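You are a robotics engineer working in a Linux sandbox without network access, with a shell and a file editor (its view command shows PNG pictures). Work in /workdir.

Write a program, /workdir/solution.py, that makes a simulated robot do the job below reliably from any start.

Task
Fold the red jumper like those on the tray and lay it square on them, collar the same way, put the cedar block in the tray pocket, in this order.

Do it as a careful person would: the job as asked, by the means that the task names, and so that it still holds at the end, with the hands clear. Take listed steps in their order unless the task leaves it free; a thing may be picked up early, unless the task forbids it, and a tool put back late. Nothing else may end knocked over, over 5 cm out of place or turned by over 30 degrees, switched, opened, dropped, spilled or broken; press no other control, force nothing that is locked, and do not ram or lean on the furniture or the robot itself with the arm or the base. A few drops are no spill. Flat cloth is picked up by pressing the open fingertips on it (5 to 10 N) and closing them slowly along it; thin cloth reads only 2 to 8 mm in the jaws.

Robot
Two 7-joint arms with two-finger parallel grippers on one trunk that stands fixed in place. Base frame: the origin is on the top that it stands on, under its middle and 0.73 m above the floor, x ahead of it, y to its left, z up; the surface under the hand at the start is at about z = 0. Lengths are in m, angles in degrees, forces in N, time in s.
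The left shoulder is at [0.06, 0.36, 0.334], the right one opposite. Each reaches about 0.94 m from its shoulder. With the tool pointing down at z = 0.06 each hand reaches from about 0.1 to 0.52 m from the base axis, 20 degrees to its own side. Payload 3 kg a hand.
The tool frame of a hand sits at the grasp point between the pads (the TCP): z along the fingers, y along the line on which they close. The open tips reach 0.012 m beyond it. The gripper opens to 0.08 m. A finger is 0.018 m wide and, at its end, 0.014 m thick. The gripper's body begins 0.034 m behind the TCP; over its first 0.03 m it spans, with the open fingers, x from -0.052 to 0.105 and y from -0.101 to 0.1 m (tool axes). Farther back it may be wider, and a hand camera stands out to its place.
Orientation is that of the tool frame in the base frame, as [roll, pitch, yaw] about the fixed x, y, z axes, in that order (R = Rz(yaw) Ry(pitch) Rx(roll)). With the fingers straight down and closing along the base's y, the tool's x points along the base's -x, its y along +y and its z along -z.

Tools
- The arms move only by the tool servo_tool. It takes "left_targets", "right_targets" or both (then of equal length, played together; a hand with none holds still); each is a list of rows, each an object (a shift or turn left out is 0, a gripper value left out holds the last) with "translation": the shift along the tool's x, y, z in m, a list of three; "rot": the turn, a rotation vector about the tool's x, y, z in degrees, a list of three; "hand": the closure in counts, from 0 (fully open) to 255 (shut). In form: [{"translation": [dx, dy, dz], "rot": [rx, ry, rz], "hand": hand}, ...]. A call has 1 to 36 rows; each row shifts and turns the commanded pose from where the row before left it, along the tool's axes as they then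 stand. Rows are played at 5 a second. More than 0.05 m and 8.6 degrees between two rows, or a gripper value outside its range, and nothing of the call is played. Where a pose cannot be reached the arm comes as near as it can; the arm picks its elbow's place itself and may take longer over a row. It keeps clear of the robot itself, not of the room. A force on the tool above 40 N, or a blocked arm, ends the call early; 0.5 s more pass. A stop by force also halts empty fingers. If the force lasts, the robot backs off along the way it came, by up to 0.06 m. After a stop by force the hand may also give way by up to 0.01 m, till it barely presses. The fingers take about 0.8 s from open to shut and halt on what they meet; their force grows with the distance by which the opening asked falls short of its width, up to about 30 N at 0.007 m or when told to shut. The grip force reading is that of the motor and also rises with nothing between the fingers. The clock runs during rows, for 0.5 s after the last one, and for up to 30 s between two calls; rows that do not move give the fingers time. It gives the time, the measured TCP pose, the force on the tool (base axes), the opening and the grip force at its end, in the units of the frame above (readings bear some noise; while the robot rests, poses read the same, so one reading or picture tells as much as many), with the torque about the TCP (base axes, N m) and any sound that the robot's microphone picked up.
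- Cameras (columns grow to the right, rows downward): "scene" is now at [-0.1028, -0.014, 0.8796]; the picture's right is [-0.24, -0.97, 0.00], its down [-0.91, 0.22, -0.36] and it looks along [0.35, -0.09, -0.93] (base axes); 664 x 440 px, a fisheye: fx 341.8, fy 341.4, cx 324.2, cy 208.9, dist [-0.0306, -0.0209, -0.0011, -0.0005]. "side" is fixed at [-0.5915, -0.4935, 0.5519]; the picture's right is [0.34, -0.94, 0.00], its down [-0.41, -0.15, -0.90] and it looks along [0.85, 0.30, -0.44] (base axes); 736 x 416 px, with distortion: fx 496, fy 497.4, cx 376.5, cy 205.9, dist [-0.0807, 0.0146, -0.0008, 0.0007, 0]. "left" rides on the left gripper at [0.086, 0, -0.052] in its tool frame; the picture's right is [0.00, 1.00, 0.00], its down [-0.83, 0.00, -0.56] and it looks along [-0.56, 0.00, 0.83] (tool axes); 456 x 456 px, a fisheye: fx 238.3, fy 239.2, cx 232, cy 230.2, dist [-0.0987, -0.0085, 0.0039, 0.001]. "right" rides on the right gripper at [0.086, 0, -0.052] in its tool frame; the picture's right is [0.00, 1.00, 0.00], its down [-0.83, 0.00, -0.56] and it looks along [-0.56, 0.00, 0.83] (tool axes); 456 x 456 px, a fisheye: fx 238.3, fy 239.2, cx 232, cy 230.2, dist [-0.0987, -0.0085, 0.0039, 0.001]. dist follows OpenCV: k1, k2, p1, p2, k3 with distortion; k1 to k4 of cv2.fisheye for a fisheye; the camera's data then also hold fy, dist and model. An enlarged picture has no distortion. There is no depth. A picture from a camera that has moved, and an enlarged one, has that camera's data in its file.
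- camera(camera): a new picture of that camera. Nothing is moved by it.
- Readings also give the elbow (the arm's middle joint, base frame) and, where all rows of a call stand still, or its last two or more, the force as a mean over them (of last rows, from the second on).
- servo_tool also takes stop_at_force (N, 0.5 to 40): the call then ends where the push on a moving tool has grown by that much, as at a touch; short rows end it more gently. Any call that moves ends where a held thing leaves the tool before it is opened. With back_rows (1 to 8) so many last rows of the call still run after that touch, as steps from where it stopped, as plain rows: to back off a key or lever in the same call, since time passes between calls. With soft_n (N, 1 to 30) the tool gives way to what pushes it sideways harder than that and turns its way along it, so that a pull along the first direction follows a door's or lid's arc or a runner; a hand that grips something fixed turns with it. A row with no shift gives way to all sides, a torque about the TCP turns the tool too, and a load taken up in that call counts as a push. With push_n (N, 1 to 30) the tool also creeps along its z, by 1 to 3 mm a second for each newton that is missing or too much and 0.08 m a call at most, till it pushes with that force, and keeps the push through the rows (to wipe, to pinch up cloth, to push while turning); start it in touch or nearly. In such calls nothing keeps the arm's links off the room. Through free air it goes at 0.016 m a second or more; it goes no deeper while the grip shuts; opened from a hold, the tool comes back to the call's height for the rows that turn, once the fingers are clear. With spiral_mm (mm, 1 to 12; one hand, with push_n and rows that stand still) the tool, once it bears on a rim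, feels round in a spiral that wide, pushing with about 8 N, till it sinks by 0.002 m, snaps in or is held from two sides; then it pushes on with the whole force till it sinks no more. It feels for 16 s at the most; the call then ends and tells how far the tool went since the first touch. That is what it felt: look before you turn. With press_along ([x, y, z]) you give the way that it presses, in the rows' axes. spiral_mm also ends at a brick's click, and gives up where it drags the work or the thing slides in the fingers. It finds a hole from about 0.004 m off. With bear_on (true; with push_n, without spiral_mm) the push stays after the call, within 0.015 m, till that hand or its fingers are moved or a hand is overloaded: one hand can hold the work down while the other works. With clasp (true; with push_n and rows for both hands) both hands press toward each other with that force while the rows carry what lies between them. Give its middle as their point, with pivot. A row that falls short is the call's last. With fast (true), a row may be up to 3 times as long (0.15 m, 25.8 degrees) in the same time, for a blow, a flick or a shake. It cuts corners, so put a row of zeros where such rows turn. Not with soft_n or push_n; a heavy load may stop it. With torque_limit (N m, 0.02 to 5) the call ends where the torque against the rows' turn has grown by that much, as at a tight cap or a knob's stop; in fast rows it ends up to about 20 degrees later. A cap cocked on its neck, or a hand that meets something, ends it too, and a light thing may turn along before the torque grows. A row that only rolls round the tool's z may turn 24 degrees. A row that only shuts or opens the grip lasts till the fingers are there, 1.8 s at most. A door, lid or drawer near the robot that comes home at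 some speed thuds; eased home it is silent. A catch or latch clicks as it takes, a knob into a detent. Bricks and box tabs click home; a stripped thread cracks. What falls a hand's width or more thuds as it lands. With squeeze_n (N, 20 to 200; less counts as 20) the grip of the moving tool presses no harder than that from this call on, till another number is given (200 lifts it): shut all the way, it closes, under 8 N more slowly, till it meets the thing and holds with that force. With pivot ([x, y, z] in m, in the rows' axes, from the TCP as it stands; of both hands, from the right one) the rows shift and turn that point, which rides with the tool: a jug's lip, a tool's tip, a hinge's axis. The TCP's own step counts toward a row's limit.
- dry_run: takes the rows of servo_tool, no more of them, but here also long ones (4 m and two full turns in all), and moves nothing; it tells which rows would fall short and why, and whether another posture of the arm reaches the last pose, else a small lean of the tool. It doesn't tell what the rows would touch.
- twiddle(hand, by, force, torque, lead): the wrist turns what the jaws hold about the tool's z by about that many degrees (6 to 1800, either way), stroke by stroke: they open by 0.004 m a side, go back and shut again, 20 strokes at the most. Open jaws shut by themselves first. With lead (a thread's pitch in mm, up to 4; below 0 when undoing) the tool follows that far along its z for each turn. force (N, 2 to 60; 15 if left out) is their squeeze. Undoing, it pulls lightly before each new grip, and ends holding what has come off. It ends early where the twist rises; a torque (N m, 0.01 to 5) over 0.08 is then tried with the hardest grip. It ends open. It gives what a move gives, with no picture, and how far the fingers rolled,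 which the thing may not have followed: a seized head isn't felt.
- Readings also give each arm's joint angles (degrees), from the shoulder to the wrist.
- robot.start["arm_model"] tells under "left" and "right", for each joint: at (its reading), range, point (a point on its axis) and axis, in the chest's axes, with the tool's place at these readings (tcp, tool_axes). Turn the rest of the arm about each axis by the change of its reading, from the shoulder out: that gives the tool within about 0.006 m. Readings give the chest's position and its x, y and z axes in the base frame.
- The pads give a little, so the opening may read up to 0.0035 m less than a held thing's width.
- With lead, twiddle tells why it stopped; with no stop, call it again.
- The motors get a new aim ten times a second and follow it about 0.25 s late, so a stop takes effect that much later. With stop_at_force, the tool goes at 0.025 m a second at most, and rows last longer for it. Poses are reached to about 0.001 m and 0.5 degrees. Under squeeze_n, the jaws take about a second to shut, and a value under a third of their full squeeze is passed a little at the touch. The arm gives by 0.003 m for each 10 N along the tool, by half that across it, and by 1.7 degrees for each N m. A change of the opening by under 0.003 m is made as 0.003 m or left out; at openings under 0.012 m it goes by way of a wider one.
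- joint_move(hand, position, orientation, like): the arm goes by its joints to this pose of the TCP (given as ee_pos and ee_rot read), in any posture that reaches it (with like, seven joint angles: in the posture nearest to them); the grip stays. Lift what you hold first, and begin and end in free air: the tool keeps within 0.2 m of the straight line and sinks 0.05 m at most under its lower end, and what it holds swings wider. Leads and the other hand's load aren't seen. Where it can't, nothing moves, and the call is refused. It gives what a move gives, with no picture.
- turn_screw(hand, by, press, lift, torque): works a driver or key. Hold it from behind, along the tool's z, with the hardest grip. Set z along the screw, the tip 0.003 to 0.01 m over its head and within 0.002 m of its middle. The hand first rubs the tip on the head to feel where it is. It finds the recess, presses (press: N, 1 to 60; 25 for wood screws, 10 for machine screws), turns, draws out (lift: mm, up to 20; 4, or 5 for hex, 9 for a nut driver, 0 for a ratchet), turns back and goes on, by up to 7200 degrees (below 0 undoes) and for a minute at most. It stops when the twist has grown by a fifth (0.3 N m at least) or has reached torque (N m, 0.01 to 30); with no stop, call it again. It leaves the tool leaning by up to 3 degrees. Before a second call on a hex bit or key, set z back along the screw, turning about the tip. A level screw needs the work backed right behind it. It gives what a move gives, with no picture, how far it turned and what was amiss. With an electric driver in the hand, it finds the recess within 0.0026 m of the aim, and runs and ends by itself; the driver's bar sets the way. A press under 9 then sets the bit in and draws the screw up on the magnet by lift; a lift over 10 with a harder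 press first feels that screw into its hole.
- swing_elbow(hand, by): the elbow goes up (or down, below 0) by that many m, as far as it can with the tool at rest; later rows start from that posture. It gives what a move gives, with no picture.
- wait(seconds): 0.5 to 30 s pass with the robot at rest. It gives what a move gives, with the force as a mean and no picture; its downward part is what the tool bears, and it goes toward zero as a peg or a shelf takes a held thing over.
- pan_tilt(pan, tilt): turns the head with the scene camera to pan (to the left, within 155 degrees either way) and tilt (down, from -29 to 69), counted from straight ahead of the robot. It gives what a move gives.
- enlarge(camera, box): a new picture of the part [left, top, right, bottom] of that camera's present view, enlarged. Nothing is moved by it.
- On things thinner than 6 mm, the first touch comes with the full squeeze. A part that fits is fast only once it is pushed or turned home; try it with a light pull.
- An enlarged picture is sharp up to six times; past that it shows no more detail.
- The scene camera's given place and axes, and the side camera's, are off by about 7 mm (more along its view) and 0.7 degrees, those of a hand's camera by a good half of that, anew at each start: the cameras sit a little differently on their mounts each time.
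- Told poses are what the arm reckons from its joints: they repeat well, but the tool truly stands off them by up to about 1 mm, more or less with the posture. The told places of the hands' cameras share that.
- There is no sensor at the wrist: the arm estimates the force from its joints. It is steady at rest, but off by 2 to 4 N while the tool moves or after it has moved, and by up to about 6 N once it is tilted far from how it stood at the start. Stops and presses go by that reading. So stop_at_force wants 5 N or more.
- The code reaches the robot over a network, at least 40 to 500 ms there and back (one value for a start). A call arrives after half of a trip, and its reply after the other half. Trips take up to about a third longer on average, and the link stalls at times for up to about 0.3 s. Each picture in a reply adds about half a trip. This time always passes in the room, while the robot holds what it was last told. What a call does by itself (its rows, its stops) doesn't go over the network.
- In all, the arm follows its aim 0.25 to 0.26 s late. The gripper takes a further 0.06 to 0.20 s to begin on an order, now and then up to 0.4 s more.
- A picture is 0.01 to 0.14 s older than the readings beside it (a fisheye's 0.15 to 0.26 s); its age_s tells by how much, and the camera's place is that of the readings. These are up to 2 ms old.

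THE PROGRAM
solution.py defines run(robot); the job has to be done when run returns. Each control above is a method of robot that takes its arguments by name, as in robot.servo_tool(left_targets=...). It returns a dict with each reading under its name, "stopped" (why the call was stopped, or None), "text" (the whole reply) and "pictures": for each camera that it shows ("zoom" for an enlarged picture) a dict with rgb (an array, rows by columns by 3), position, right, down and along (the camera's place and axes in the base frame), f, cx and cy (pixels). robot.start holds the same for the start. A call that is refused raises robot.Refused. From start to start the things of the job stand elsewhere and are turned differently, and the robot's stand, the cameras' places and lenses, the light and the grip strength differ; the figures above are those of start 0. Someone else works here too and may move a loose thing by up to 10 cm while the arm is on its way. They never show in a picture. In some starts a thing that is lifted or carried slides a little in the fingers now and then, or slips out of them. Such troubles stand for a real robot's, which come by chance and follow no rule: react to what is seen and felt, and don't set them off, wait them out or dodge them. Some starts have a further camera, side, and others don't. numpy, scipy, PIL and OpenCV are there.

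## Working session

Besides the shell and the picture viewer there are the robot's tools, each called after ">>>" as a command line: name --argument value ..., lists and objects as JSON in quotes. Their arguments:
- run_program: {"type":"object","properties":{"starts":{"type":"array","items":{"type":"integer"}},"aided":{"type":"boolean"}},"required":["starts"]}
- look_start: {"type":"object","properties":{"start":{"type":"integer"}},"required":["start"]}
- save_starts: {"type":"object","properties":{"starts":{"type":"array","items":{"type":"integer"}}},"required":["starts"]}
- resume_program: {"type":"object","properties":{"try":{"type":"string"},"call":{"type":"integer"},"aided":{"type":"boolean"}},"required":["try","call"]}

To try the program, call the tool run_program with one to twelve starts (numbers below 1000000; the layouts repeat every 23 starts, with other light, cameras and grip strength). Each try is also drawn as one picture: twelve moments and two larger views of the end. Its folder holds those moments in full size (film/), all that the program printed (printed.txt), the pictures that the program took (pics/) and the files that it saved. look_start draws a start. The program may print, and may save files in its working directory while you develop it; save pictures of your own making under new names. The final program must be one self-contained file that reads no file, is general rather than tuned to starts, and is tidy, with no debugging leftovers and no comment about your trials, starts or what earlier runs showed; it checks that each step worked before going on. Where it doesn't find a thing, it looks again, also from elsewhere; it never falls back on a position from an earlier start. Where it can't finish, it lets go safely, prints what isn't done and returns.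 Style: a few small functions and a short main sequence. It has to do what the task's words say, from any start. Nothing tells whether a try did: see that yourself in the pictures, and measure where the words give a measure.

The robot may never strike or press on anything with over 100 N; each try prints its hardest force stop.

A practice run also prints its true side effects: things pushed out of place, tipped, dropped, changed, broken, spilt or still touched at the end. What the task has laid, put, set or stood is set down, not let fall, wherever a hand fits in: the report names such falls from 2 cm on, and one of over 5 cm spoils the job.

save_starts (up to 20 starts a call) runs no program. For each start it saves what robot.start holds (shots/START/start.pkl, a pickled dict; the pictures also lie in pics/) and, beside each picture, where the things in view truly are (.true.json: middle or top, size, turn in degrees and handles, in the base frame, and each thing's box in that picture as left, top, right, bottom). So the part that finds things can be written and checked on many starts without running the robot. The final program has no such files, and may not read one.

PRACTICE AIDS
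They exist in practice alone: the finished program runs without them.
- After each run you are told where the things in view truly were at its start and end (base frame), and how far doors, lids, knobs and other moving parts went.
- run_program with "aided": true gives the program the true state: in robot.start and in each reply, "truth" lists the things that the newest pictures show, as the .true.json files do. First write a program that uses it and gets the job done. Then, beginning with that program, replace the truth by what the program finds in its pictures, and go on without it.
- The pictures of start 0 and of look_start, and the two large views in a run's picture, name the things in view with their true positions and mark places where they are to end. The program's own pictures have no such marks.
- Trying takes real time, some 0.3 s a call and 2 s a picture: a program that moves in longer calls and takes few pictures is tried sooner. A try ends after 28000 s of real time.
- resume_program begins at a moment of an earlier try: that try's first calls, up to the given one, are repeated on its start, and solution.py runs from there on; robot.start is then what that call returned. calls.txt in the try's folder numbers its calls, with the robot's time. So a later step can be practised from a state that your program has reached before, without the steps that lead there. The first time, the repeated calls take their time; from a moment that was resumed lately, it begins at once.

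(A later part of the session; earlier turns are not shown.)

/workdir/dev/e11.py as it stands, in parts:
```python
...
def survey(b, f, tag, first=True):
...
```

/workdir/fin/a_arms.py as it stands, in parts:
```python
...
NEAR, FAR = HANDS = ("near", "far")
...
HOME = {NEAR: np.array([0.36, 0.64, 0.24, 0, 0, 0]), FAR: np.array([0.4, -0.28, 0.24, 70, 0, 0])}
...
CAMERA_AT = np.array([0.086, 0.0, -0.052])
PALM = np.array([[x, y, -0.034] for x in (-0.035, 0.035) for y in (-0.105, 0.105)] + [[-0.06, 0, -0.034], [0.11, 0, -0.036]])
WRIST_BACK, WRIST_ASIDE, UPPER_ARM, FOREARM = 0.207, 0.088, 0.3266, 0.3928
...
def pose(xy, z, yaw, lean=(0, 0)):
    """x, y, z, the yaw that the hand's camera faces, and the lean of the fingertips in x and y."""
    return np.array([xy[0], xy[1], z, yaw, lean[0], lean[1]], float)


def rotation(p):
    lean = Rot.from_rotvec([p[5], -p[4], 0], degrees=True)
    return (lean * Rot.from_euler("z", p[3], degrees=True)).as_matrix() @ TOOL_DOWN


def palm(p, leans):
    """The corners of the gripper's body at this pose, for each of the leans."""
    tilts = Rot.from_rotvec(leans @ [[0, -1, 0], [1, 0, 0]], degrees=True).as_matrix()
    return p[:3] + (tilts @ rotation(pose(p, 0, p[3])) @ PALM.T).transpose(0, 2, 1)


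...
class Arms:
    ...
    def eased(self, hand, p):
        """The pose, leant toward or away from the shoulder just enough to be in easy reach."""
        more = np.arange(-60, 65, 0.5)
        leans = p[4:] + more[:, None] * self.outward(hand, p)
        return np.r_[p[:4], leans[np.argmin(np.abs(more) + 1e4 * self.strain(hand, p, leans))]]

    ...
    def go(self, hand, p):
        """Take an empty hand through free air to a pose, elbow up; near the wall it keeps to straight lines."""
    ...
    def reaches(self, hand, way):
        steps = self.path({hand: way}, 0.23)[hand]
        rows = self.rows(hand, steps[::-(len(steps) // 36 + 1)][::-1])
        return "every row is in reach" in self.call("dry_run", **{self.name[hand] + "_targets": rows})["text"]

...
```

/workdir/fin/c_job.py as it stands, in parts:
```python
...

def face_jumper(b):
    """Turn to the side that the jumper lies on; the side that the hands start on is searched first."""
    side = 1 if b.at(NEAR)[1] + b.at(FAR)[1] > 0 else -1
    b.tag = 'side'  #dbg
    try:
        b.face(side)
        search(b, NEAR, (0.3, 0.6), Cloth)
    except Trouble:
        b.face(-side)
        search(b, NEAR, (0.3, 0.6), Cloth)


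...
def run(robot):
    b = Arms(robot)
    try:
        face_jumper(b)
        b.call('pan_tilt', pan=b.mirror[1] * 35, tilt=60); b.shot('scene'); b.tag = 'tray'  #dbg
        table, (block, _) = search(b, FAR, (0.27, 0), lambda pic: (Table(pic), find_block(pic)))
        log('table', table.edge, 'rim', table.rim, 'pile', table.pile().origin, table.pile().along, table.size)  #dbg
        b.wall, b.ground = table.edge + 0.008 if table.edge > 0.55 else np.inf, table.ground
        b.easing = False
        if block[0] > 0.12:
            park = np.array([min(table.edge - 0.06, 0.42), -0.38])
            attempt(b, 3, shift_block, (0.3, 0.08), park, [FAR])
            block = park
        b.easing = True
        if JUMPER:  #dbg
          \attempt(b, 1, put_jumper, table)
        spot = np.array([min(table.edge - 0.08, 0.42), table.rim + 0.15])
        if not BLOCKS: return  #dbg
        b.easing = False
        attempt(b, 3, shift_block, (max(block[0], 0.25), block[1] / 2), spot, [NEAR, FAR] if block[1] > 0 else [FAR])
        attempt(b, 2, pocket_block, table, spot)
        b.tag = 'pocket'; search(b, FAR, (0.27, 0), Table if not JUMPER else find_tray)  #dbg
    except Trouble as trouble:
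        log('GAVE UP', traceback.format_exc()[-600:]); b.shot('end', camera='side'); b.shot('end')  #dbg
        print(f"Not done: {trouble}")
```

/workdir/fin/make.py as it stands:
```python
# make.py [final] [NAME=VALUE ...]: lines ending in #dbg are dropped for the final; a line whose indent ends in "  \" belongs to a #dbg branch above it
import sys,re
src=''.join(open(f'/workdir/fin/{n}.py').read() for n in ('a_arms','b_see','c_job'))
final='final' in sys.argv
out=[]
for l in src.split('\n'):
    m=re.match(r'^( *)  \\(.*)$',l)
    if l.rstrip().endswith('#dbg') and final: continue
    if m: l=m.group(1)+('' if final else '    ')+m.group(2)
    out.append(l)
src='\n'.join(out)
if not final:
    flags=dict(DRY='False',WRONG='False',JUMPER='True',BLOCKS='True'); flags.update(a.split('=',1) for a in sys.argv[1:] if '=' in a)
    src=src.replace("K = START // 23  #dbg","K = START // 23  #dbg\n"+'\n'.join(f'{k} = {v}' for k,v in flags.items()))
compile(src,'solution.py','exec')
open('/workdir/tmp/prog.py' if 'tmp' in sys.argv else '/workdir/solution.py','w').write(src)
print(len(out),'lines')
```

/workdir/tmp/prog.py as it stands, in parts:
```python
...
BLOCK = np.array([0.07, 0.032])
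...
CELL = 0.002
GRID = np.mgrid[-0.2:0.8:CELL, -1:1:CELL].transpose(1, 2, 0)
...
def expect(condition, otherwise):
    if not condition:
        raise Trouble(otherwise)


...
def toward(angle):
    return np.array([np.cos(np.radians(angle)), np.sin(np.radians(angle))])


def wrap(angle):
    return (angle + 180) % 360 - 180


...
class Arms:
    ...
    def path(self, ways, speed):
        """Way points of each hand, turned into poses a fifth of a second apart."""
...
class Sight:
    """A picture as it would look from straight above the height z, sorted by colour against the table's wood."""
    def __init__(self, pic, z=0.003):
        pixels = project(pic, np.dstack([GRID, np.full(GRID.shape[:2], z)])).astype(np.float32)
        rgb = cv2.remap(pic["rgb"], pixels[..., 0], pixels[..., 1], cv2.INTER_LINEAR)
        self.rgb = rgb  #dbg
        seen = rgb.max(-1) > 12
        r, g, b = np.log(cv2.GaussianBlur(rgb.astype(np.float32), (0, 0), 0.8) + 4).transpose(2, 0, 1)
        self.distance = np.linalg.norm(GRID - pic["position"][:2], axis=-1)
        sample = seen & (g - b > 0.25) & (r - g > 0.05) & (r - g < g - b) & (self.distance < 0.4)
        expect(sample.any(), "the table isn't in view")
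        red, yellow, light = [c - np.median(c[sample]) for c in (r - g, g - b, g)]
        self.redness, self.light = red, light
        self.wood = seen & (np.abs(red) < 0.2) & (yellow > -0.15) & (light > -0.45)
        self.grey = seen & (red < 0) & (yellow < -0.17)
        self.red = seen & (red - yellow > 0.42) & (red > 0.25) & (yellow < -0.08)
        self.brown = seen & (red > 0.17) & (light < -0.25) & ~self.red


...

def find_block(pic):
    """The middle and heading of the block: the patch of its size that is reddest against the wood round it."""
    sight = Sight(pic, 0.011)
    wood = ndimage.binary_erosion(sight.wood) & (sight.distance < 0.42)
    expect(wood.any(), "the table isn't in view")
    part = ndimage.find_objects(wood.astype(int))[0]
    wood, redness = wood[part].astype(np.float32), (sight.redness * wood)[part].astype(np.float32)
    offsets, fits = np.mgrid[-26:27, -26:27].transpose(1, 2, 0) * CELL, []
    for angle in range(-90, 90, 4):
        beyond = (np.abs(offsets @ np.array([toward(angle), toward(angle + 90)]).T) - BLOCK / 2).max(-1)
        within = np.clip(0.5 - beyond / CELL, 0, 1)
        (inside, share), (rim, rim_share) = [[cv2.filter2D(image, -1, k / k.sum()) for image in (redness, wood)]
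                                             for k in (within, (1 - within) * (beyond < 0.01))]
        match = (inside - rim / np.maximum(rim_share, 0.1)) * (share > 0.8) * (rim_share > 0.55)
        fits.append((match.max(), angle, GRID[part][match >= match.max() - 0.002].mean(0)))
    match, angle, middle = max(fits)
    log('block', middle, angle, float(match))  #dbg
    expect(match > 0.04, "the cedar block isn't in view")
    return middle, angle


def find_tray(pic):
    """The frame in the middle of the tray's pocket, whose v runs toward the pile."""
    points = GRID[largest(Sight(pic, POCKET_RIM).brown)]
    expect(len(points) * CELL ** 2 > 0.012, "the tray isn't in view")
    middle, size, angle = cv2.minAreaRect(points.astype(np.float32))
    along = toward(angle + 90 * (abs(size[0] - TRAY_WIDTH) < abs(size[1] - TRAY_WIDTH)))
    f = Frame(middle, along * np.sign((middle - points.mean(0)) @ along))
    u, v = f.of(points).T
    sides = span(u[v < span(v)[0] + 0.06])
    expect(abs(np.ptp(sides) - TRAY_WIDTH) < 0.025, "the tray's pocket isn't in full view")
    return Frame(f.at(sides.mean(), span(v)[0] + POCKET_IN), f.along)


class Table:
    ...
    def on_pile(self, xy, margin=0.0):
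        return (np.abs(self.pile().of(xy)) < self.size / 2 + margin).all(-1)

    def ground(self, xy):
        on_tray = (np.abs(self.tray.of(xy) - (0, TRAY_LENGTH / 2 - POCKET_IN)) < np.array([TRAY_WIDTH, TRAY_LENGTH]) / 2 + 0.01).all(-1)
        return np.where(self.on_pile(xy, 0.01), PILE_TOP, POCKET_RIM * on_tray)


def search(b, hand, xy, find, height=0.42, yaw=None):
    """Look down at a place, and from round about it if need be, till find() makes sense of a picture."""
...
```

```bash
cd /workdir; grep -h -A3 "dry_run" runs/022_start2/log.txt runs/022_start8/log.txt | cut -c1-220 | tail -32; grep -h "TROUBLE\|Trouble:" runs/022_start{0,7}/log.txt | cut -c1-200; cat > dev/tb2.py <<'E'
import os,sys,glob,pickle
os.chdir('/workdir/tmp'); exec(open('/workdir/tmp/prog.py').read())
log=lambda *a:None
ims=[]
for f in ['022_start26/016_block','022_start4/021_block','022_start5/023_block','022_start1/026_block','022_start2/044_block','022_start1/012_blockview']:
    pic=pickle.load(open(f'/workdir/runs/{f}.pkl','rb')); t=pic['all']['cedar block']
    s=Sight(pic,0.011); i,j=((t['centre'][:2]-(-0.2,-1))/CELL).astype(int); sl=np.s_[i-45:i+45,j-45:j+45]
    d=np.abs((GRID-t['centre'][:2])@np.array([toward(t['yaw']),toward(t['yaw']+90)]).T)
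    m=s.wood&~(d<(0.055,0.04)).all(-1)&(np.linalg.norm(GRID-t['centre'][:2],axis=-1)<0.12)
    print(f,np.polyfit(s.light[m],s.redness[m],1))
    col=[s.rgb[sl]]+[cv2.cvtColor(np.clip(100+800*(s.redness[sl]+k*np.minimum(s.light[sl],0)),0,255).astype(np.uint8),cv2.COLOR_GRAY2RGB) for k in (0,0.15)]
    im=cv2.resize(np.vstack(col),None,fx=3,fy=3)
    c=t['centre'][:2]+np.array([[a,b] for a,b in ((1,1),(1,-1),(-1,-1),(-1,1))])*BLOCK/2@np.array([toward(t['yaw']),toward(t['yaw']+90)])
    p=((c-GRID[i-45,j-45])/CELL*3)[:,::-1]
    for k in range(3): cv2.polylines(im,[(p+(0,270*k)).astype(np.int32)],True,(0,255,0))
    ims.append(im)
cv2.imwrite('/workdir/tmp/m.png',np.hstack(ims)[...,::-1])
E
python3 dev/tb2.py
```

```text
[14] dry_run real 1 sim None  ['every row is in reach']
[15] servo_tool real 2 sim 25.5  
    far [0.409 0.175 0.178] [58.  0.  0.] F [1.1, 1.7, -0.1] w 0.08 q [63, 26, -7, 106, 4, 48, -4] elb [ 0.16 -0.18  0.58] 
[16] servo_tool real 1 sim 26.8  
--
[28] dry_run real 1 sim None  ['every row is in reach']
[29] servo_tool real 1 sim 52.1  
    far [ 0.404 -0.373  0.177] [66.  0.  0.] F [0.2, 1.2, -0.9] w 0.0564 q [-38, -23, 41, 164, 25, 37, -86] elb [ 0.04 -0.28  0.65] 
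[30] servo_tool real 1 sim 53.5  
--
[49] dry_run real 1 sim None  ['every row is in reach']
[50] servo_tool real 5 sim 93.2  
    near [ 0.151 -0.054  0.059] [6. 0. 0.] F [0.9, 0.9, -0.4] w 0.0695 q [38, 19, 33, 149, -36, 18, 109] elb [0.17 0.22 0.61] 
[51] servo_tool real 4 sim 95.9 stopped in row 9 (left hand): the force on the tool changed by as much as was asked; the commanded pose now li 
--
[13] dry_run real 0 sim None  ['every row is in reach']
[14] servo_tool real 2 sim 23.6  
    far [0.343 0.055 0.178] [38.  0.  0.] F [1.4, -0.5, 0.1] w 0.08 q [63, 6, -7, 136, 1, 38, 17] elb [ 0.12 -0.26  0.64] 
[15] servo_tool real 2 sim 24.8  
--
[27] dry_run real 1 sim None  ['every row is in reach']
[28] servo_tool real 1 sim 48.4  
    far [ 0.356 -0.389  0.178] [70.  0.  0.] F [-0.2, 0.0, 0.3] w 0.0566 q [-32, -32, 34, 172, 28, 39, -95] elb [-0.01 -0.26  0.64] 
[29] servo_tool real 1 sim 49.5  
--
[48] dry_run real 0 sim None  ['every row is in reach']
[49] servo_tool real 5 sim 88.9  
    near [ 0.116 -0.123  0.061] [-2.  0.  0.] F [1.2, -0.6, 0.4] w 0.0694 q [51, 24, 28, 138, -29, 23, 102] elb [0.15 0.18 0.59] 
[50] servo_tool real 4 sim 91.5 stopped in row 9 (left hand): the force on the tool changed by as much as was asked; the commanded pose now li 
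TROUBLE ttempt
<run_path>.Trouble: the block slipped out
TROUBLE ^^^^^^^^^^^^^^^^^^^^^^^^^^^^^^
<run_path>.Trouble: a hand fell short
TROUBLE ^^^^^^^^^^^^^^^^^^^^^^^^^^^^^^
<run_path>.Trouble: a hand fell short
022_start26/016_block [-0.09560734 -0.00647917]
022_start4/021_block [-0.09219459 -0.00879577]
022_start5/023_block [-0.09143091 -0.01116929]
022_start1/026_block [-0.09965624 -0.00552702]
022_start2/044_block [-0.16330953 -0.00046632]
022_start1/012_blockview [-0.05629502 -0.00069179]
```

View /workdir/tmp/m.png

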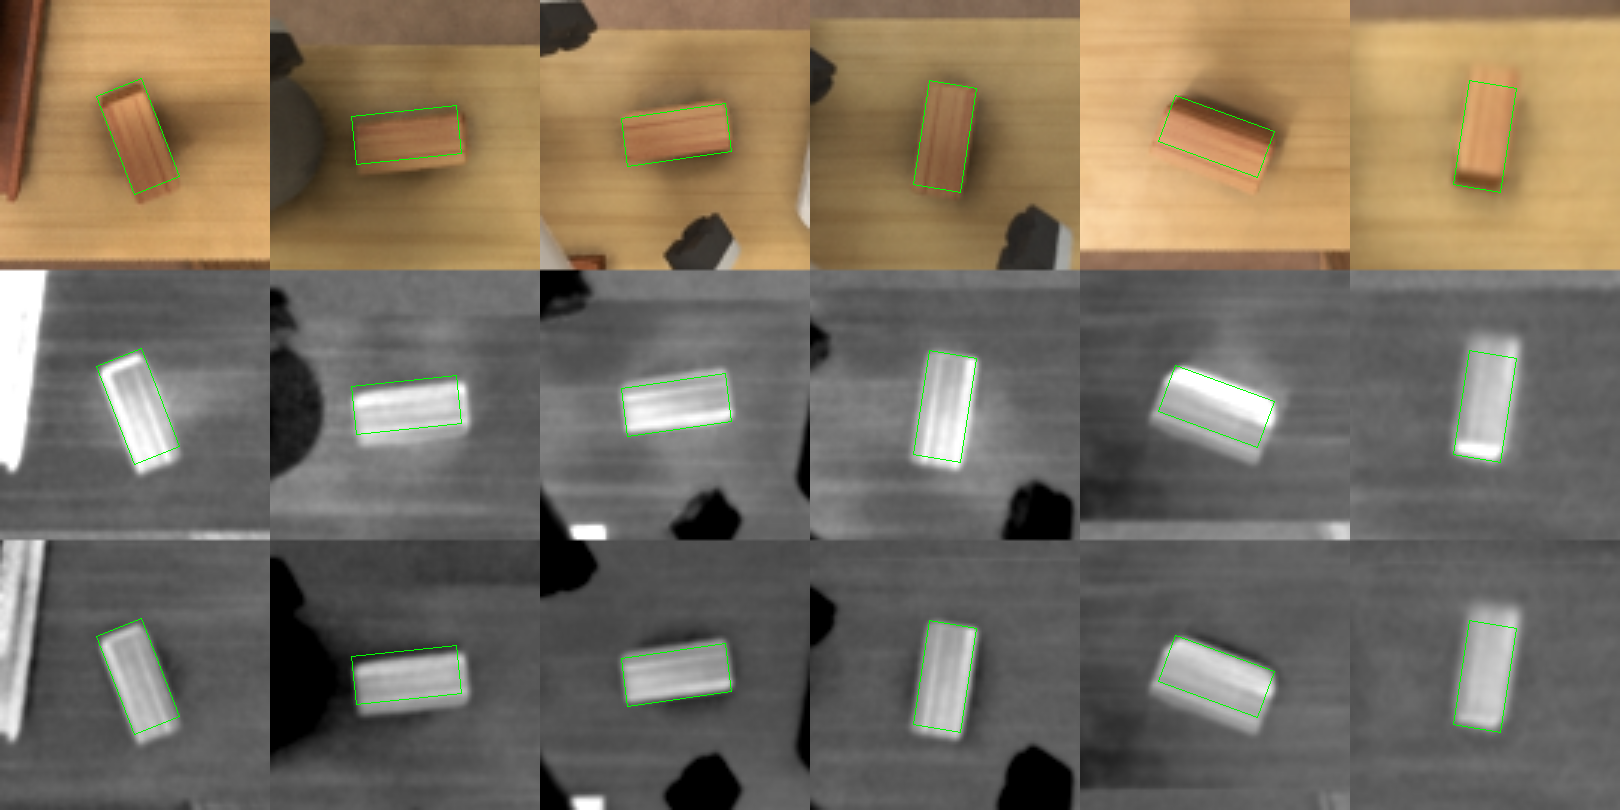

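```bash
cd /workdir; python3 - <<'E'
import re
p='/workdir/fin/b_see.py'; s=open(p).read()
a=s.index('def find_block'); b=s.index('def find_tray')
s=s[:a]+'''def find_block(pic, z=0.011):
    """The middle and heading of the block: the cedar-coloured patch that has its shape."""
    sight, fits = Sight(pic, z), []
    labels, _ = ndimage.label(ndimage.binary_opening(sight.cedar & (sight.distance < 0.42), np.ones((5, 5))))
    for label, part in enumerate(ndimage.find_objects(labels), 1):
        points = GRID[part][ndimage.binary_fill_holes(labels[part] == label)]
        middle, size, angle = cv2.minAreaRect(points.astype(np.float32))
        fill = len(points) * CELL ** 2 / np.prod(np.add(size, CELL))
        misfit = np.abs(np.sort(size)[::-1] - BLOCK - 0.006).max()
        if fill > 0.75 and misfit < 0.018:
            fits.append((misfit, angle + 90 * (size[0] < size[1]), *middle))
    log('block', np.array(fits))  #dbg
    expect(fits, "the cedar block isn't in view")
    return np.array(min(fits)[2:]), min(fits)[1]


'''+s[b:]
s=s.replace("        self.redness, self.light = red, light\n","        self.light, warm = light, red + 0.13 * np.minimum(light, 0)\n        self.warm, self.yellow = warm, yellow  #dbg\n        self.cedar = seen & (warm > 0.05) & (warm < 0.19) & (yellow > -0.12) & (light > -1.2)\n")
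open(p,'w').write(s)
E
python3 fin/make.py tmp; cat > dev/tb.py <<'E'
import os,sys,glob,pickle
os.chdir('/workdir/tmp'); exec(open('/workdir/tmp/prog.py').read())
last=[]
log=lambda *a:last.append(a[1])
rows=[]
for f in sorted(sum([glob.glob(f'/workdir/runs/{r}_*/*.pkl') for r in sys.argv[1].split(',')],[])):
    if os.path.basename(f)[4:-4] not in sys.argv[2].split(','): continue
    pic=pickle.load(open(f,'rb')); t=(pic.get('all') or {}).get('cedar block')
    if not t: continue
    s=Sight(pic,0.02); d=np.abs((GRID-t['centre'][:2])@np.array([toward(t['yaw']),toward(t['yaw']+90)]).T)
    m=(d<(0.025,0.008)).all(-1)
    try: xy,a=find_block(pic); e=np.round((xy-t['centre'][:2])*1000),round(wrap(2*(a-t['yaw']))/2), last[-1][:,0].round(3)
    except Trouble: e='MISS'
    print(f[14:],'warm',np.percentile(s.warm[m],[10,90]).round(2),'yel',np.percentile(s.yellow[m],[10,90]).round(2),'light',np.percentile(s.light[m],[10,90]).round(2),e)
E
python3 dev/tb.py 022 tray,blockview,block,pocket
```

```text
851 lines
022_start0/009_tray.pkl warm [0.1  0.13] yel [-0.02 -0.  ] light [-0.09 -0.02] (array([0., 1.]), 1, array([0.007]))
022_start0/011_blockview.pkl warm [0.1  0.12] yel [-0.03 -0.01] light [-0.09 -0.01] (array([-0.,  0.]), 1, array([0.002]))
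022_start0/018_block.pkl warm [0.08 0.12] yel [-0.01  0.01] light [-0.32 -0.22] (array([2., 5.]), 0, array([0.004]))
022_start0/028_blockview.pkl warm [0.09 0.13] yel [-0.06 -0.04] light [-0.1 -0. ] (array([-4.,  3.]), -1, array([0.004]))
022_start0/032_block.pkl warm [0.06 0.1 ] yel [-0.08 -0.  ] light [-0.17 -0.08] (array([ 6., -1.]), 2, array([0.002]))
022_start0/049_blockview.pkl warm [0.09 0.13] yel [-0.06 -0.05] light [-0.1  0. ] (array([-4.,  3.]), 0, array([0.004]))
022_start0/053_block.pkl warm [0.06 0.09] yel [-0.09 -0.01] light [-0.16 -0.07] (array([ 6., -0.]), 1, array([0.003]))
022_start0/071_pocket.pkl warm [0.09 0.12] yel [-0.02  0.  ] light [-0.31 -0.23] (array([1., 6.]), 1, array([0.01]))
022_start1/010_tray.pkl warm [0.11 0.13] yel [-0.03 -0.01] light [-0.06 -0.01] (array([-8.,  3.]), -1, array([0.008, 0.014]))
022_start1/012_blockview.pkl warm [0.11 0.13] yel [-0.04 -0.02] light [-0.04  0.  ] (array([-7.,  1.]), 0, array([0.005]))
022_start1/026_block.pkl warm [0.09 0.13] yel [-0.04 -0.  ] light [-0.37 -0.14] (array([ 2., -1.]), 2, array([0.004]))
022_start1/036_blockview.pkl warm [0.09 0.12] yel [-0.07 -0.05] light [-0.09  0.  ] (array([-1., -0.]), -1, array([0.004]))
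022_start1/040_block.pkl warm [0.08 0.1 ] yel [-0.11 -0.03] light [-0.08  0.02] (array([2., 2.]), 4, array([0.003]))
022_start1/052_pocket.pkl warm [0.08 0.11] yel [-0.02 -0.  ] light [-0.35 -0.25] MISS
022_start10/010_tray.pkl warm [0.1  0.14] yel [-0.03 -0.01] light [-0.09  0.01] (array([-2., -1.]), 2, array([0.005]))
022_start10/012_blockview.pkl warm [0.1  0.13] yel [-0.04 -0.01] light [-0.06  0.04] (array([-1., -1.]), 1, array([0.002]))
022_start10/019_block.pkl warm [0.08 0.11] yel [-0.04 -0.03] light [-0.26 -0.05] (array([-0., -3.]), 0, array([0.006]))
022_start10/029_blockview.pkl warm [0.07 0.11] yel [-0.07 -0.06] light [-0.06  0.05] (array([4., 1.]), 0, array([0.005]))
022_start10/033_block.pkl warm [0.09 0.11] yel [-0.11 -0.03] light [-0.22 -0.13] (array([-1., -1.]), 2, array([0.004]))
022_start13/009_tray.pkl warm [0.11 0.13] yel [-0.02 -0.  ] light [-0.14 -0.05] (array([ 2., -3.]), -1, array([0.006]))
022_start13/011_blockview.pkl warm [0.11 0.13] yel [-0.03 -0.01] light [-0.14 -0.04] (array([ 2., -3.]), -1, array([0.006]))
022_start13/017_block.pkl warm [0.11 0.14] yel [0.01 0.04] light [-0.26 -0.07] (array([2., 1.]), 0, array([0.004]))
022_start2/010_tray.pkl warm [0.09 0.13] yel [-0.03 -0.01] light [-0.09 -0.  ] (array([-0., -4.]), -1, array([0.005]))
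022_start2/012_blockview.pkl warm [0.1  0.13] yel [-0.04 -0.01] light [-0.09 -0.01] (array([-1., -2.]), -1, array([0.006]))
022_start2/017_block.pkl warm [0.1  0.14] yel [-0.01  0.01] light [-0.1   0.01] (array([ 1., -4.]), 0, array([0.006]))
022_start2/026_blockview.pkl warm [0.08 0.11] yel [-0.06 -0.02] light [-0.06  0.01] (array([-1.,  8.]), 3, array([0.008]))
022_start2/031_block.pkl warm [0.1  0.13] yel [-0.02  0.01] light [-0.03  0.05] (array([-0., -2.]), 0, array([0.006]))
022_start2/041_blockview.pkl warm [0.09 0.12] yel [-0.05 -0.02] light [-0.05  0.01] (array([ 1., -0.]), -1, array([0.004]))
022_start2/044_block.pkl warm [0.09 0.13] yel [-0.07 -0.01] light [-0.1   0.03] (array([ 2., -2.]), -4, array([0.005]))
022_start2/056_pocket.pkl warm [0.1  0.13] yel [-0.04 -0.01] light [-0.22 -0.08] (array([8., 7.]), -2, array([0.012]))
022_start21/009_tray.pkl warm [0.1  0.13] yel [-0.02 -0.  ] light [-0.09 -0.01] (array([0., 2.]), 1, array([0.01]))
022_start21/011_blockview.pkl warm [0.1  0.13] yel [-0.02 -0.01] light [-0.06  0.03] (array([-0.,  1.]), -1, array([0.005]))
022_start21/044_blockview.pkl warm [0.1  0.13] yel [-0.02 -0.01] light [-0.06  0.03] (array([0., 1.]), 1, array([0.006]))
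022_start21/077_blockview.pkl warm [0.1  0.12] yel [-0.03 -0.01] light [-0.05  0.03] (array([0., 1.]), 1, array([0.006]))
022_start26/009_tray.pkl warm [0.09 0.12] yel [-0.03 -0.01] light [-0.09 -0.03] (array([4., 1.]), 0, array([0.003]))
022_start26/011_blockview.pkl warm [0.09 0.12] yel [-0.06 -0.04] light [-0.04  0.01] (array([4., 4.]), 0, array([0.005]))
022_start26/016_block.pkl warm [0.09 0.12] yel [0.   0.02] light [-0.49 -0.15] (array([ 4., -0.]), -1, array([0.006]))
022_start26/020_blockview.pkl warm [0.09 0.12] yel [-0.06 -0.04] light [-0.04  0.02] (array([4., 3.]), -3, array([0.005]))
022_start26/025_block.pkl warm [0.09 0.12] yel [-0.    0.02] light [-0.48 -0.2 ] (array([ 3., -1.]), 0, array([0.006]))
022_start26/029_blockview.pkl warm [0.09 0.12] yel [-0.06 -0.04] light [-0.04  0.02] (array([4., 4.]), -1, array([0.005]))
022_start26/034_block.pkl warm [0.09 0.12] yel [-0.    0.02] light [-0.49 -0.17] (array([ 4., -1.]), -1, array([0.006]))
022_start4/009_tray.pkl warm [0.1  0.13] yel [-0.02  0.  ] light [-0.08 -0.01] (array([-3.,  1.]), 2, array([0.007]))
022_start4/011_blockview.pkl warm [0.1  0.13] yel [-0.03 -0.01] light [-0.04  0.  ] (array([-2.,  1.]), 0, array([0.006]))
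022_start4/021_block.pkl warm [0.08 0.12] yel [-0.06 -0.01] light [-0.45 -0.26] (array([4., 4.]), 1, array([0.004]))
022_start4/031_blockview.pkl warm [0.09 0.11] yel [-0.08 -0.05] light [-0.03  0.04] (array([-1.,  5.]), -1, array([0.005]))
022_start4/035_block.pkl warm [0.07 0.11] yel [-0.1  -0.06] light [-0.26 -0.08] (array([ 1., -5.]), -2, array([0.005]))
022_start4/047_pocket.pkl warm [0.1  0.12] yel [-0.03  0.  ] light [-0.36 -0.27] (array([ 3., -1.]), 3, array([0.002]))
022_start5/010_tray.pkl warm [0.11 0.14] yel [-0.02  0.  ] light [-0.2  -0.09] (array([-6.,  2.]), 1, array([0.004]))
022_start5/012_blockview.pkl warm [0.11 0.14] yel [-0.03  0.  ] light [-0.11 -0.04] (array([-4.,  2.]), 1, array([0.004]))
022_start5/023_block.pkl warm [0.08 0.13] yel [-0.05 -0.01] light [-0.41 -0.21] (array([-3., -1.]), 0, array([0.006]))
022_start7/009_tray.pkl warm [0.1  0.13] yel [-0.03 -0.  ] light [-0.07 -0.02] (array([-2., -6.]), 0, array([0.006]))
022_start7/011_blockview.pkl warm [0.1  0.13] yel [-0.04 -0.01] light [-0.05  0.01] (array([-2., -6.]), -2, array([0.004]))
022_start7/018_block.pkl warm [0.1  0.13] yel [-0.04 -0.01] light [-0.12 -0.04] (array([-1., -1.]), 1, array([0.005]))
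022_start7/027_blockview.pkl warm [0.1  0.13] yel [-0.03 -0.01] light [-0.24 -0.17] (array([-1., -6.]), 0, array([0.002]))
022_start7/033_block.pkl warm [0.1  0.14] yel [-0.02 -0.  ] light [-0.35 -0.18] (array([-1., -0.]), 0, array([0.005]))
022_start7/042_blockview.pkl warm [0.11 0.13] yel [-0.03 -0.01] light [-0.27 -0.18] (array([-1., -5.]), 2, array([0.001]))
022_start7/048_block.pkl warm [0.1  0.14] yel [-0.03 -0.  ] light [-0.32 -0.16] (array([-1., -0.]), 0, array([0.004]))
022_start7/058_blockview.pkl warm [0.09 0.13] yel [-0.06 -0.04] light [-0.04  0.06] (array([-2., -2.]), -1, array([0.004]))
022_start7/062_block.pkl warm [0.08 0.13] yel [-0.08 -0.03] light [-0.16 -0.  ] (array([0., 1.]), 0, array([0.004]))
022_start7/074_pocket.pkl warm [0.11 0.14] yel [-0.03 -0.01] light [-0.27 -0.21] MISS
022_start8/009_tray.pkl warm [0.08 0.11] yel [-0.04 -0.03] light [-0.07 -0.02] (array([3., 1.]), 1, array([0.006]))
022_start8/011_blockview.pkl warm [0.07 0.1 ] yel [-0.07 -0.05] light [-0.05  0.02] (array([4., 1.]), 0, array([0.007, 0.012]))
022_start8/016_block.pkl warm [0.09 0.12] yel [0.01 0.02] light [-0.24 -0.07] (array([ 4., -0.]), 1, array([0.005]))
022_start8/025_blockview.pkl warm [0.07 0.1 ] yel [-0.06 -0.03] light [-0.09 -0.04] (array([3., 3.]), 1, array([0.004]))
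022_start8/030_block.pkl warm [0.1  0.13] yel [0.01 0.02] light [-0.22 -0.01] (array([4., 4.]), 1, array([0.004]))
022_start8/040_blockview.pkl warm [0.08 0.12] yel [-0.06 -0.03] light [-0.08  0.05] (array([-1., -2.]), -1, array([0.005]))
022_start8/043_block.pkl warm [0.08 0.12] yel [-0.04  0.  ] light [-0.07  0.04] (array([ 0., -2.]), -1, array([0.005]))
022_start8/055_pocket.pkl warm [0.09 0.12] yel [-0.02 -0.  ] light [-0.14 -0.08] (array([3., 1.]), 2, array([0.014]))
022_start9/010_tray.pkl warm [0.11 0.14] yel [-0.04 -0.01] light [-0.16 -0.02] (array([-3.,  8.]), -3, array([0.004]))
022_start9/012_blockview.pkl warm [0.11 0.14] yel [-0.05 -0.02] light [-0.11  0.01] (array([-4.,  7.]), -1, array([0.003]))
022_start9/044_block.pkl warm [0.1  0.14] yel [-0.04 -0.02] light [-0.31 -0.22] (array([10.,  4.]), 1, array([0.01]))
022_start9/052_blockview.pkl warm [0.1  0.13] yel [-0.05 -0.02] light [-0.22 -0.08] (array([-3.,  6.]), 1, array([0.002]))
022_start9/066_block.pkl warm [0.08 0.12] yel [-0.05 -0.03] light [-0.24 -0.02] (array([ 1., -2.]), 0, array([0.004]))
022_start9/080_blockview.pkl warm [0.11 0.14] yel [-0.05 -0.02] light [-0.23 -0.09] (array([-3.,  7.]), 1, array([0.002]))
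022_start9/094_block.pkl warm [0.08 0.12] yel [-0.05 -0.03] light [-0.22 -0.02] (array([ 1., -2.]), -1, array([0.004]))
```

```bash
cd /workdir; python3 - <<'E'
p='/workdir/fin/c_job.py'; s=open(p).read()
s=s.replace("def face_jumper(b):",'''def survey(b, table):  #dbg
    import itertools  #dbg
    xy, angle = search(b, FAR, (0.25, 0.08), find_block); hand = NEAR  #dbg
    b.go(FAR, HOME[FAR]); b.go(NEAR, b.eased(NEAR, pose((0.25, 0.12), 0.17, -45, (-15, 15))))  #dbg
    entry = b.aim[hand]; out = []  #dbg
    for skew, lean, tip in itertools.product((0, 20, -20, 40, -40), (0, 15, 25, 35, 45), (0, 12, -12)):  #dbg
        for flip in (-360, -180, 0, 180):  #dbg
            yaw = angle + skew + flip  #dbg
            if not -160 < yaw < 20: continue  #dbg
            p = pose(xy, 0.018 + 0.00025 * abs(tip), yaw, -lean * toward(yaw) + tip * toward(yaw + 90))  #dbg
            c = palm(p, p[None, 4:])[0]  #dbg
            ok = (c[:, 2] > np.where(table.on_pile(c[:, :2], 0.025), 0.095, table.ground(c[:, :2])) + 0.008).all()  #dbg
            res = []  #dbg
            if ok:  #dbg
                over = p - 0.07 * np.r_[rotation(p)[:, 2], 0, 0, 0]  #dbg
                mid = b.eased(hand, pose((0.11, min(xy[1], 0.15)), 0.135, (yaw + entry[3]) / 2, (p[4:] + entry[4:]) / 2))  #dbg
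                res = [b.reaches(hand, w) for w in ([over, p, over, entry], [mid, over, p, over, mid, entry])]  #dbg
            out.append((skew, lean, tip, yaw, ok, res))  #dbg
    pickle.dump((xy, angle, out), open('survey.p', 'wb'))  #dbg
#dbg
#dbg
def face_jumper(b):''')
s=s.replace("        b.easing = False\n        if block[0] > 0.12:","        b.easing = False\n        if SURVEY: return survey(b, table)  #dbg\n        if block[0] > 0.12:")
open(p,'w').write(s)
p='/workdir/fin/a_arms.py'; s=open(p).read()
s=s.replace("PALM = np.array([[x, y, -0.034] for x in (-0.035, 0.035) for y in (-0.105, 0.105)] + [[-0.06, 0, -0.034], [0.11, 0, -0.036]])","PALM = np.array([[x, y, -0.034] for x in (-0.035, 0.035) for y in (-0.105, -0.05, 0.05, 0.105)] + [[-0.06, 0, -0.034], [0.11, 0, -0.036]])")
open(p,'w').write(s)
p='/workdir/fin/make.py'; s=open(p).read()
s=s.replace("flags=dict(","flags=dict(SURVEY='False',")
open(p,'w').write(s)
E
python3 fin/make.py SURVEY=True
```

```text
873 lines
```

>>> run_program --starts '[0,1,4,5,9,10,13,14,16,18,20,21]' --aided true

```text
start 0: the program ran to its end; ended at 28 s after 109 calls; force stops 0; side effects: none; picture: runs/023_start0/film.png
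truly, at the start (base frame, m): red jumper middle [0.144, -0.689, 0.023], its own corners (two of the hem, then the upper outer ends) [[0.121, -0.622, 0.003], [0.22, -0.787, 0.003], [0.138, -0.76, 0.035], [0.118, -0.665, 0.001]], the middle of its top edge [0.207, -0.698, 0.004], 19% lying open; cedar block middle [0.006, -0.122, 0.011], turned 39.0 degrees; tray pocket top [0.372, -0.019, 0.006], turned -111.0 degrees; knitwear tray middle [0.259, 0.025, 0.015], turned -111.0 degrees
truly, at the end (base frame, m): red jumper middle [0.144, -0.689, 0.023], its own corners (two of the hem, then the upper outer ends) [[0.121, -0.622, 0.003], [0.22, -0.787, 0.003], [0.138, -0.76, 0.035], [0.118, -0.665, 0.001]], the middle of its top edge [0.207, -0.698, 0.004], 19% lying open; cedar block middle [0.006, -0.122, 0.011], turned 39.0 degrees; tray pocket top [0.372, -0.019, 0.006], turned -111.0 degrees; folded grey jumper middle [0.203, 0.041, 0.044], turned -110.0 degrees; knitwear tray middle [0.259, 0.025, 0.015], turned -111.0 degrees; folded cream jumper middle [0.208, 0.046, 0.019], turned -113.0 degrees

start 1: the program ran to its end; ended at 74 s after 114 calls; force stops 0; side effects: none; picture: runs/023_start1/film.png
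truly, at the start (base frame, m): red jumper middle [0.163, -0.692, 0.023], its own corners (two of the hem, then the upper outer ends) [[0.114, -0.642, 0.003], [0.275, -0.747, 0.003], [0.189, -0.759, 0.035], [0.13, -0.682, 0.001]], the middle of its top edge [0.224, -0.673, 0.004], 19% lying open; cedar block middle [0.013, -0.156, 0.011], turned 9.0 degrees; tray pocket top [0.369, 0.094, 0.006], turned -90.0 degrees
truly, at the end (base frame, m): red jumper middle [0.163, -0.692, 0.023], its own corners (two of the hem, then the upper outer ends) [[0.114, -0.642, 0.003], [0.275, -0.747, 0.003], [0.189, -0.759, 0.035], [0.13, -0.682, 0.001]], the middle of its top edge [0.224, -0.673, 0.004], 19% lying open; cedar block middle [0.013, -0.156, 0.011], turned 9.0 degrees; tray pocket top [0.369, 0.094, 0.006], turned -90.0 degrees; folded grey jumper middle [0.19, 0.09, 0.044], turned -89.0 degrees; folded cream jumper middle [0.196, 0.098, 0.019], turned -92.0 degrees; knitwear tray middle [0.248, 0.095, 0.015], turned -90.0 degrees

start 4: the program ran to its end; ended at 62 s after 113 calls; force stops 0; side effects: none; picture: runs/023_start4/film.png
truly, at the start (base frame, m): red jumper middle [0.197, -0.608, 0.023], its own corners (two of the hem, then the upper outer ends) [[0.158, -0.55, 0.003], [0.297, -0.683, 0.003], [0.21, -0.679, 0.035], [0.167, -0.592, 0.001]], the middle of its top edge [0.26, -0.601, 0.004], 19% lying open; cedar block middle [0.0, -0.117, 0.011], turned -96.0 degrees; tray pocket top [0.391, 0.06, 0.006], turned -89.0 degrees; knitwear tray middle [0.27, 0.057, 0.015], turned -89.0 degrees
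truly, at the end (base frame, m): red jumper middle [0.197, -0.608, 0.023], its own corners (two of the hem, then the upper outer ends) [[0.158, -0.55, 0.003], [0.297, -0.683, 0.003], [0.21, -0.679, 0.035], [0.167, -0.592, 0.001]], the middle of its top edge [0.26, -0.601, 0.004], 19% lying open; cedar block middle [0.0, -0.117, 0.011], turned -96.0 degrees; tray pocket top [0.391, 0.06, 0.006], turned -89.0 degrees; folded grey jumper middle [0.212, 0.05, 0.044], turned -87.0 degrees; folded cream jumper middle [0.217, 0.058, 0.019], turned -90.0 degrees; knitwear tray middle [0.27, 0.057, 0.015], turned -89.0 degrees

start 5: the program ran to its end; ended at 35 s after 94 calls; force stops 0; side effects: none; picture: runs/023_start5/film.png
truly, at the start (base frame, m): red jumper middle [0.126, -0.657, 0.023], its own corners (two of the hem, then the upper outer ends) [[0.093, -0.595, 0.003], [0.217, -0.742, 0.003], [0.131, -0.729, 0.035], [0.097, -0.638, 0.001]], the middle of its top edge [0.189, -0.656, 0.004], 19% lying open; cedar block middle [0.004, -0.183, 0.011], turned 82.0 degrees; tray pocket top [0.383, -0.03, 0.006], turned -93.0 degrees; knitwear tray middle [0.262, -0.023, 0.015], turned -93.0 degrees; folded grey jumper middle [0.204, -0.025, 0.044], turned -92.0 degrees; folded cream jumper middle [0.213, -0.017, 0.019], turned -95.0 degrees
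truly, at the end (base frame, m): red jumper middle [0.126, -0.657, 0.023], its own corners (two of the hem, then the upper outer ends) [[0.093, -0.595, 0.003], [0.217, -0.742, 0.003], [0.131, -0.729, 0.035], [0.097, -0.638, 0.001]], the middle of its top edge [0.189, -0.656, 0.004], 19% lying open; cedar block middle [0.004, -0.183, 0.011], turned 82.0 degrees; tray pocket top [0.383, -0.03, 0.006], turned -93.0 degrees; folded grey jumper middle [0.204, -0.025, 0.044], turned -92.0 degrees; folded cream jumper middle [0.213, -0.017, 0.019], turned -95.0 degrees; knitwear tray middle [0.262, -0.023, 0.015], turned -93.0 degrees

start 9: the program ran to its end; ended at 31 s after 28 calls; force stops 0; side effects: none; picture: runs/023_start9/film.png
truly, at the start (base frame, m): red jumper middle [0.181, -0.647, 0.023], its own corners (two of the hem, then the upper outer ends) [[0.169, -0.578, 0.003], [0.24, -0.756, 0.003], [0.163, -0.717, 0.035], [0.159, -0.62, 0.001]], the middle of its top edge [0.241, -0.666, 0.004], 19% lying open; cedar block middle [0.031, -0.15, 0.011], turned 177.0 degrees; tray pocket top [0.35, 0.006, 0.006], turned -91.0 degrees; knitwear tray middle [0.229, 0.007, 0.015], turned -91.0 degrees; folded grey jumper middle [0.171, 0.002, 0.044], turned -89.0 degrees; folded cream jumper middle [0.177, 0.01, 0.019], turned -92.0 degrees
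truly, at the end (base frame, m): red jumper middle [0.181, -0.647, 0.023], its own corners (two of the hem, then the upper outer ends) [[0.169, -0.578, 0.003], [0.24, -0.756, 0.003], [0.163, -0.717, 0.035], [0.159, -0.62, 0.001]], the middle of its top edge [0.241, -0.666, 0.004], 19% lying open; cedar block middle [0.031, -0.15, 0.011], turned 177.0 degrees; tray pocket top [0.35, 0.006, 0.006], turned -91.0 degrees; folded grey jumper middle [0.171, 0.002, 0.044], turned -89.0 degrees; knitwear tray middle [0.229, 0.007, 0.015], turned -91.0 degrees; folded cream jumper middle [0.177, 0.01, 0.019], turned -92.0 degrees

start 10: the program ran to its end; ended at 50 s after 114 calls; force stops 0; side effects: none; picture: runs/023_start10/film.png
truly, at the start (base frame, m): red jumper middle [0.112, -0.597, 0.023], its own corners (two of the hem, then the upper outer ends) [[0.058, -0.552, 0.003], [0.228, -0.642, 0.003], [0.143, -0.661, 0.035], [0.078, -0.59, 0.001]], the middle of its top edge [0.17, -0.572, 0.004], 19% lying open; cedar block middle [0.033, -0.135, 0.011], turned 132.0 degrees; tray pocket top [0.365, 0.146, 0.006], turned -64.0 degrees
truly, at the end (base frame, m): red jumper middle [0.112, -0.597, 0.023], its own corners (two of the hem, then the upper outer ends) [[0.058, -0.552, 0.003], [0.228, -0.642, 0.003], [0.143, -0.661, 0.035], [0.078, -0.59, 0.001]], the middle of its top edge [0.17, -0.572, 0.004], 19% lying open; cedar block middle [0.033, -0.135, 0.011], turned 132.0 degrees; tray pocket top [0.365, 0.146, 0.006], turned -64.0 degrees; folded grey jumper middle [0.206, 0.062, 0.044], turned -63.0 degrees; folded cream jumper middle [0.205, 0.08, 0.019], turned -65.0 degrees; knitwear tray middle [0.256, 0.092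, 0.015], turned -64.0 degrees

start 13: the program ran to its end; ended at 27 s after 15 calls; force stops 0; side effects: none; picture: runs/023_start13/film.png
truly, at the start (base frame, m): red jumper middle [0.056, -0.617, 0.023], its own corners (two of the hem, then the upper outer ends) [[0.022, -0.556, 0.003], [0.148, -0.701, 0.003], [0.062, -0.689, 0.035], [0.026, -0.599, 0.001]], the middle of its top edge [0.119, -0.615, 0.004], 19% lying open; cedar block middle [0.006, -0.107, 0.011], turned -84.0 degrees; tray pocket top [0.384, -0.019, 0.006], turned -83.0 degrees; knitwear tray middle [0.263, -0.033, 0.015], turned -83.0 degrees; folded grey jumper middle [0.206, -0.046, 0.044], turned -82.0 degrees; folded cream jumper middle [0.209, -0.03, 0.019], turned -84.0 degrees
truly, at the end (base frame, m): red jumper middle [0.056, -0.617, 0.023], its own corners (two of the hem, then the upper outer ends) [[0.022, -0.556, 0.003], [0.148, -0.701, 0.003], [0.062, -0.689, 0.035], [0.026, -0.599, 0.001]], the middle of its top edge [0.119, -0.615, 0.004], 19% lying open; cedar block middle [0.006, -0.107, 0.011], turned -84.0 degrees; tray pocket top [0.384, -0.019, 0.006], turned -83.0 degrees; folded grey jumper middle [0.206, -0.046, 0.044], turned -82.0 degrees; folded cream jumper middle [0.209, -0.03, 0.019], turned -84.0 degrees; knitwear tray middle [0.263, -0.033, 0.015], turned -83.0 degrees

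start 14: the program ran to its end; ended at 26 s after 43 calls; force stops 0; side effects: none; picture: runs/023_start14/film.png
truly, at the start (base frame, m): red jumper middle [0.149, -0.587, 0.023], its own corners (two of the hem, then the upper outer ends) [[0.107, -0.531, 0.003], [0.252, -0.657, 0.003], [0.165, -0.657, 0.035], [0.118, -0.573, 0.001]], the middle of its top edge [0.212, -0.576, 0.004], 19% lying open; cedar block middle [0.034, -0.174, 0.011], turned -56.0 degrees; tray pocket top [0.396, -0.024, 0.006], turned -78.0 degrees; knitwear tray middle [0.278, -0.05, 0.015], turned -78.0 degrees
truly, at the end (base frame, m): red jumper middle [0.149, -0.587, 0.023], its own corners (two of the hem, then the upper outer ends) [[0.107, -0.531, 0.003], [0.252, -0.657, 0.003], [0.165, -0.657, 0.035], [0.118, -0.573, 0.001]], the middle of its top edge [0.212, -0.576, 0.004], 19% lying open; cedar block middle [0.034, -0.174, 0.011], turned -56.0 degrees; tray pocket top [0.396, -0.024, 0.006], turned -78.0 degrees; folded grey jumper middle [0.222, -0.067, 0.044], turned -77.0 degrees; folded cream jumper middle [0.223, -0.046, 0.019], turned -79.0 degrees; knitwear tray middle [0.278, -0.05, 0.015], turned -78.0 degrees

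start 16: the program ran to its end; ended at 47 s after 115 calls; force stops 0; side effects: none; picture: runs/023_start16/film.png
truly, at the start (base frame, m): red jumper middle [0.064, -0.64, 0.023], its own corners (two of the hem, then the upper outer ends) [[0.052, -0.571, 0.003], [0.123, -0.749, 0.003], [0.046, -0.71, 0.035], [0.042, -0.613, 0.001]], the middle of its top edge [0.124, -0.659, 0.004], 18% lying open; cedar block middle [-0.004, -0.185, 0.011], turned 127.0 degrees; tray pocket top [0.388, -0.046, 0.006], turned -78.0 degrees
truly, at the end (base frame, m): red jumper middle [0.064, -0.64, 0.023], its own corners (two of the hem, then the upper outer ends) [[0.052, -0.571, 0.003], [0.123, -0.749, 0.003], [0.046, -0.71, 0.035], [0.042, -0.613, 0.001]], the middle of its top edge [0.124, -0.659, 0.004], 18% lying open; cedar block middle [-0.004, -0.185, 0.011], turned 127.0 degrees; tray pocket top [0.388, -0.046, 0.006], turned -78.0 degrees; folded grey jumper middle [0.214, -0.089, 0.044], turned -77.0 degrees; folded cream jumper middle [0.215, -0.068, 0.019], turned -79.0 degrees; knitwear tray middle [0.269, -0.071, 0.015], turned -78.0 degrees

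start 18: the program ran to its end; ended at 55 s after 113 calls; force stops 0; side effects: none; picture: runs/023_start18/film.png
truly, at the start (base frame, m): red jumper middle [0.098, -0.665, 0.023], its own corners (two of the hem, then the upper outer ends) [[0.056, -0.609, 0.003], [0.201, -0.735, 0.003], [0.114, -0.735, 0.035], [0.067, -0.651, 0.001]], the middle of its top edge [0.161, -0.654, 0.004], 19% lying open; cedar block middle [0.013, -0.188, 0.011], turned -63.0 degrees; tray pocket top [0.368, 0.154, 0.006], turned -69.0 degrees
truly, at the end (base frame, m): red jumper middle [0.098, -0.665, 0.023], its own corners (two of the hem, then the upper outer ends) [[0.056, -0.609, 0.003], [0.201, -0.735, 0.003], [0.114, -0.735, 0.035], [0.067, -0.651, 0.001]], the middle of its top edge [0.161, -0.654, 0.004], 19% lying open; cedar block middle [0.013, -0.188, 0.011], turned -63.0 degrees; tray pocket top [0.368, 0.154, 0.006], turned -69.0 degrees; folded grey jumper middle [0.202, 0.086, 0.044], turned -68.0 degrees; folded cream jumper middle [0.202, 0.105, 0.019], turned -71.0 degrees; knitwear tray middle [0.254, 0.111, 0.015], turned -69.0 degrees

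start 20: the program ran to its end; ended at 31 s after 113 calls; force stops 0; side effects: none; picture: runs/023_start20/film.png
truly, at the start (base frame, m): red jumper middle [0.176, -0.58, 0.023], its own corners (two of the hem, then the upper outer ends) [[0.139, -0.521, 0.003], [0.274, -0.658, 0.003], [0.187, -0.651, 0.035], [0.146, -0.563, 0.001]], the middle of its top edge [0.24, -0.575, 0.004], 19% lying open; cedar block middle [0.015, -0.164, 0.011], turned -42.0 degrees; tray pocket top [0.367, 0.058, 0.006], turned -105.0 degrees; knitwear tray middle [0.249, 0.088, 0.015], turned -105.0 degrees
truly, at the end (base frame, m): red jumper middle [0.176, -0.58, 0.023], its own corners (two of the hem, then the upper outer ends) [[0.139, -0.521, 0.003], [0.274, -0.658, 0.003], [0.187, -0.651, 0.035], [0.146, -0.563, 0.001]], the middle of its top edge [0.24, -0.575, 0.004], 19% lying open; cedar block middle [0.015, -0.164, 0.011], turned -42.0 degrees; tray pocket top [0.367, 0.058, 0.006], turned -105.0 degrees; folded grey jumper middle [0.192, 0.098, 0.044], turned -104.0 degrees; knitwear tray middle [0.249, 0.088, 0.015], turned -105.0 degrees; folded cream jumper middle [0.198, 0.104, 0.019], turned -106.0 degrees

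start 21: the program ran to its end; ended at 50 s after 113 calls; force stops 0; side effects: none; picture: runs/023_start21/film.png
truly, at the start (base frame, m): red jumper middle [0.085, -0.594, 0.023], its own corners (two of the hem, then the upper outer ends) [[0.048, -0.535, 0.003], [0.183, -0.672, 0.003], [0.096, -0.665, 0.035], [0.055, -0.577, 0.001]], the middle of its top edge [0.149, -0.589, 0.004], 19% lying open; cedar block middle [-0.004, -0.186, 0.011], turned -44.0 degrees; tray pocket top [0.377, 0.033, 0.006], turned -77.0 degrees; knitwear tray middle [0.259, 0.005, 0.015], turned -77.0 degrees
truly, at the end (base frame, m): red jumper middle [0.085, -0.594, 0.023], its own corners (two of the hem, then the upper outer ends) [[0.048, -0.535, 0.003], [0.183, -0.672, 0.003], [0.096, -0.665, 0.035], [0.055, -0.577, 0.001]], the middle of its top edge [0.149, -0.589, 0.004], 19% lying open; cedar block middle [-0.004, -0.186, 0.011], turned -44.0 degrees; tray pocket top [0.377, 0.033, 0.006], turned -77.0 degrees; folded grey jumper middle [0.204, -0.013, 0.044], turned -76.0 degrees; folded cream jumper middle [0.205, 0.008, 0.019], turned -78.0 degrees; knitwear tray middle [0.259, 0.005, 0.015], turned -77.0 degrees
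```

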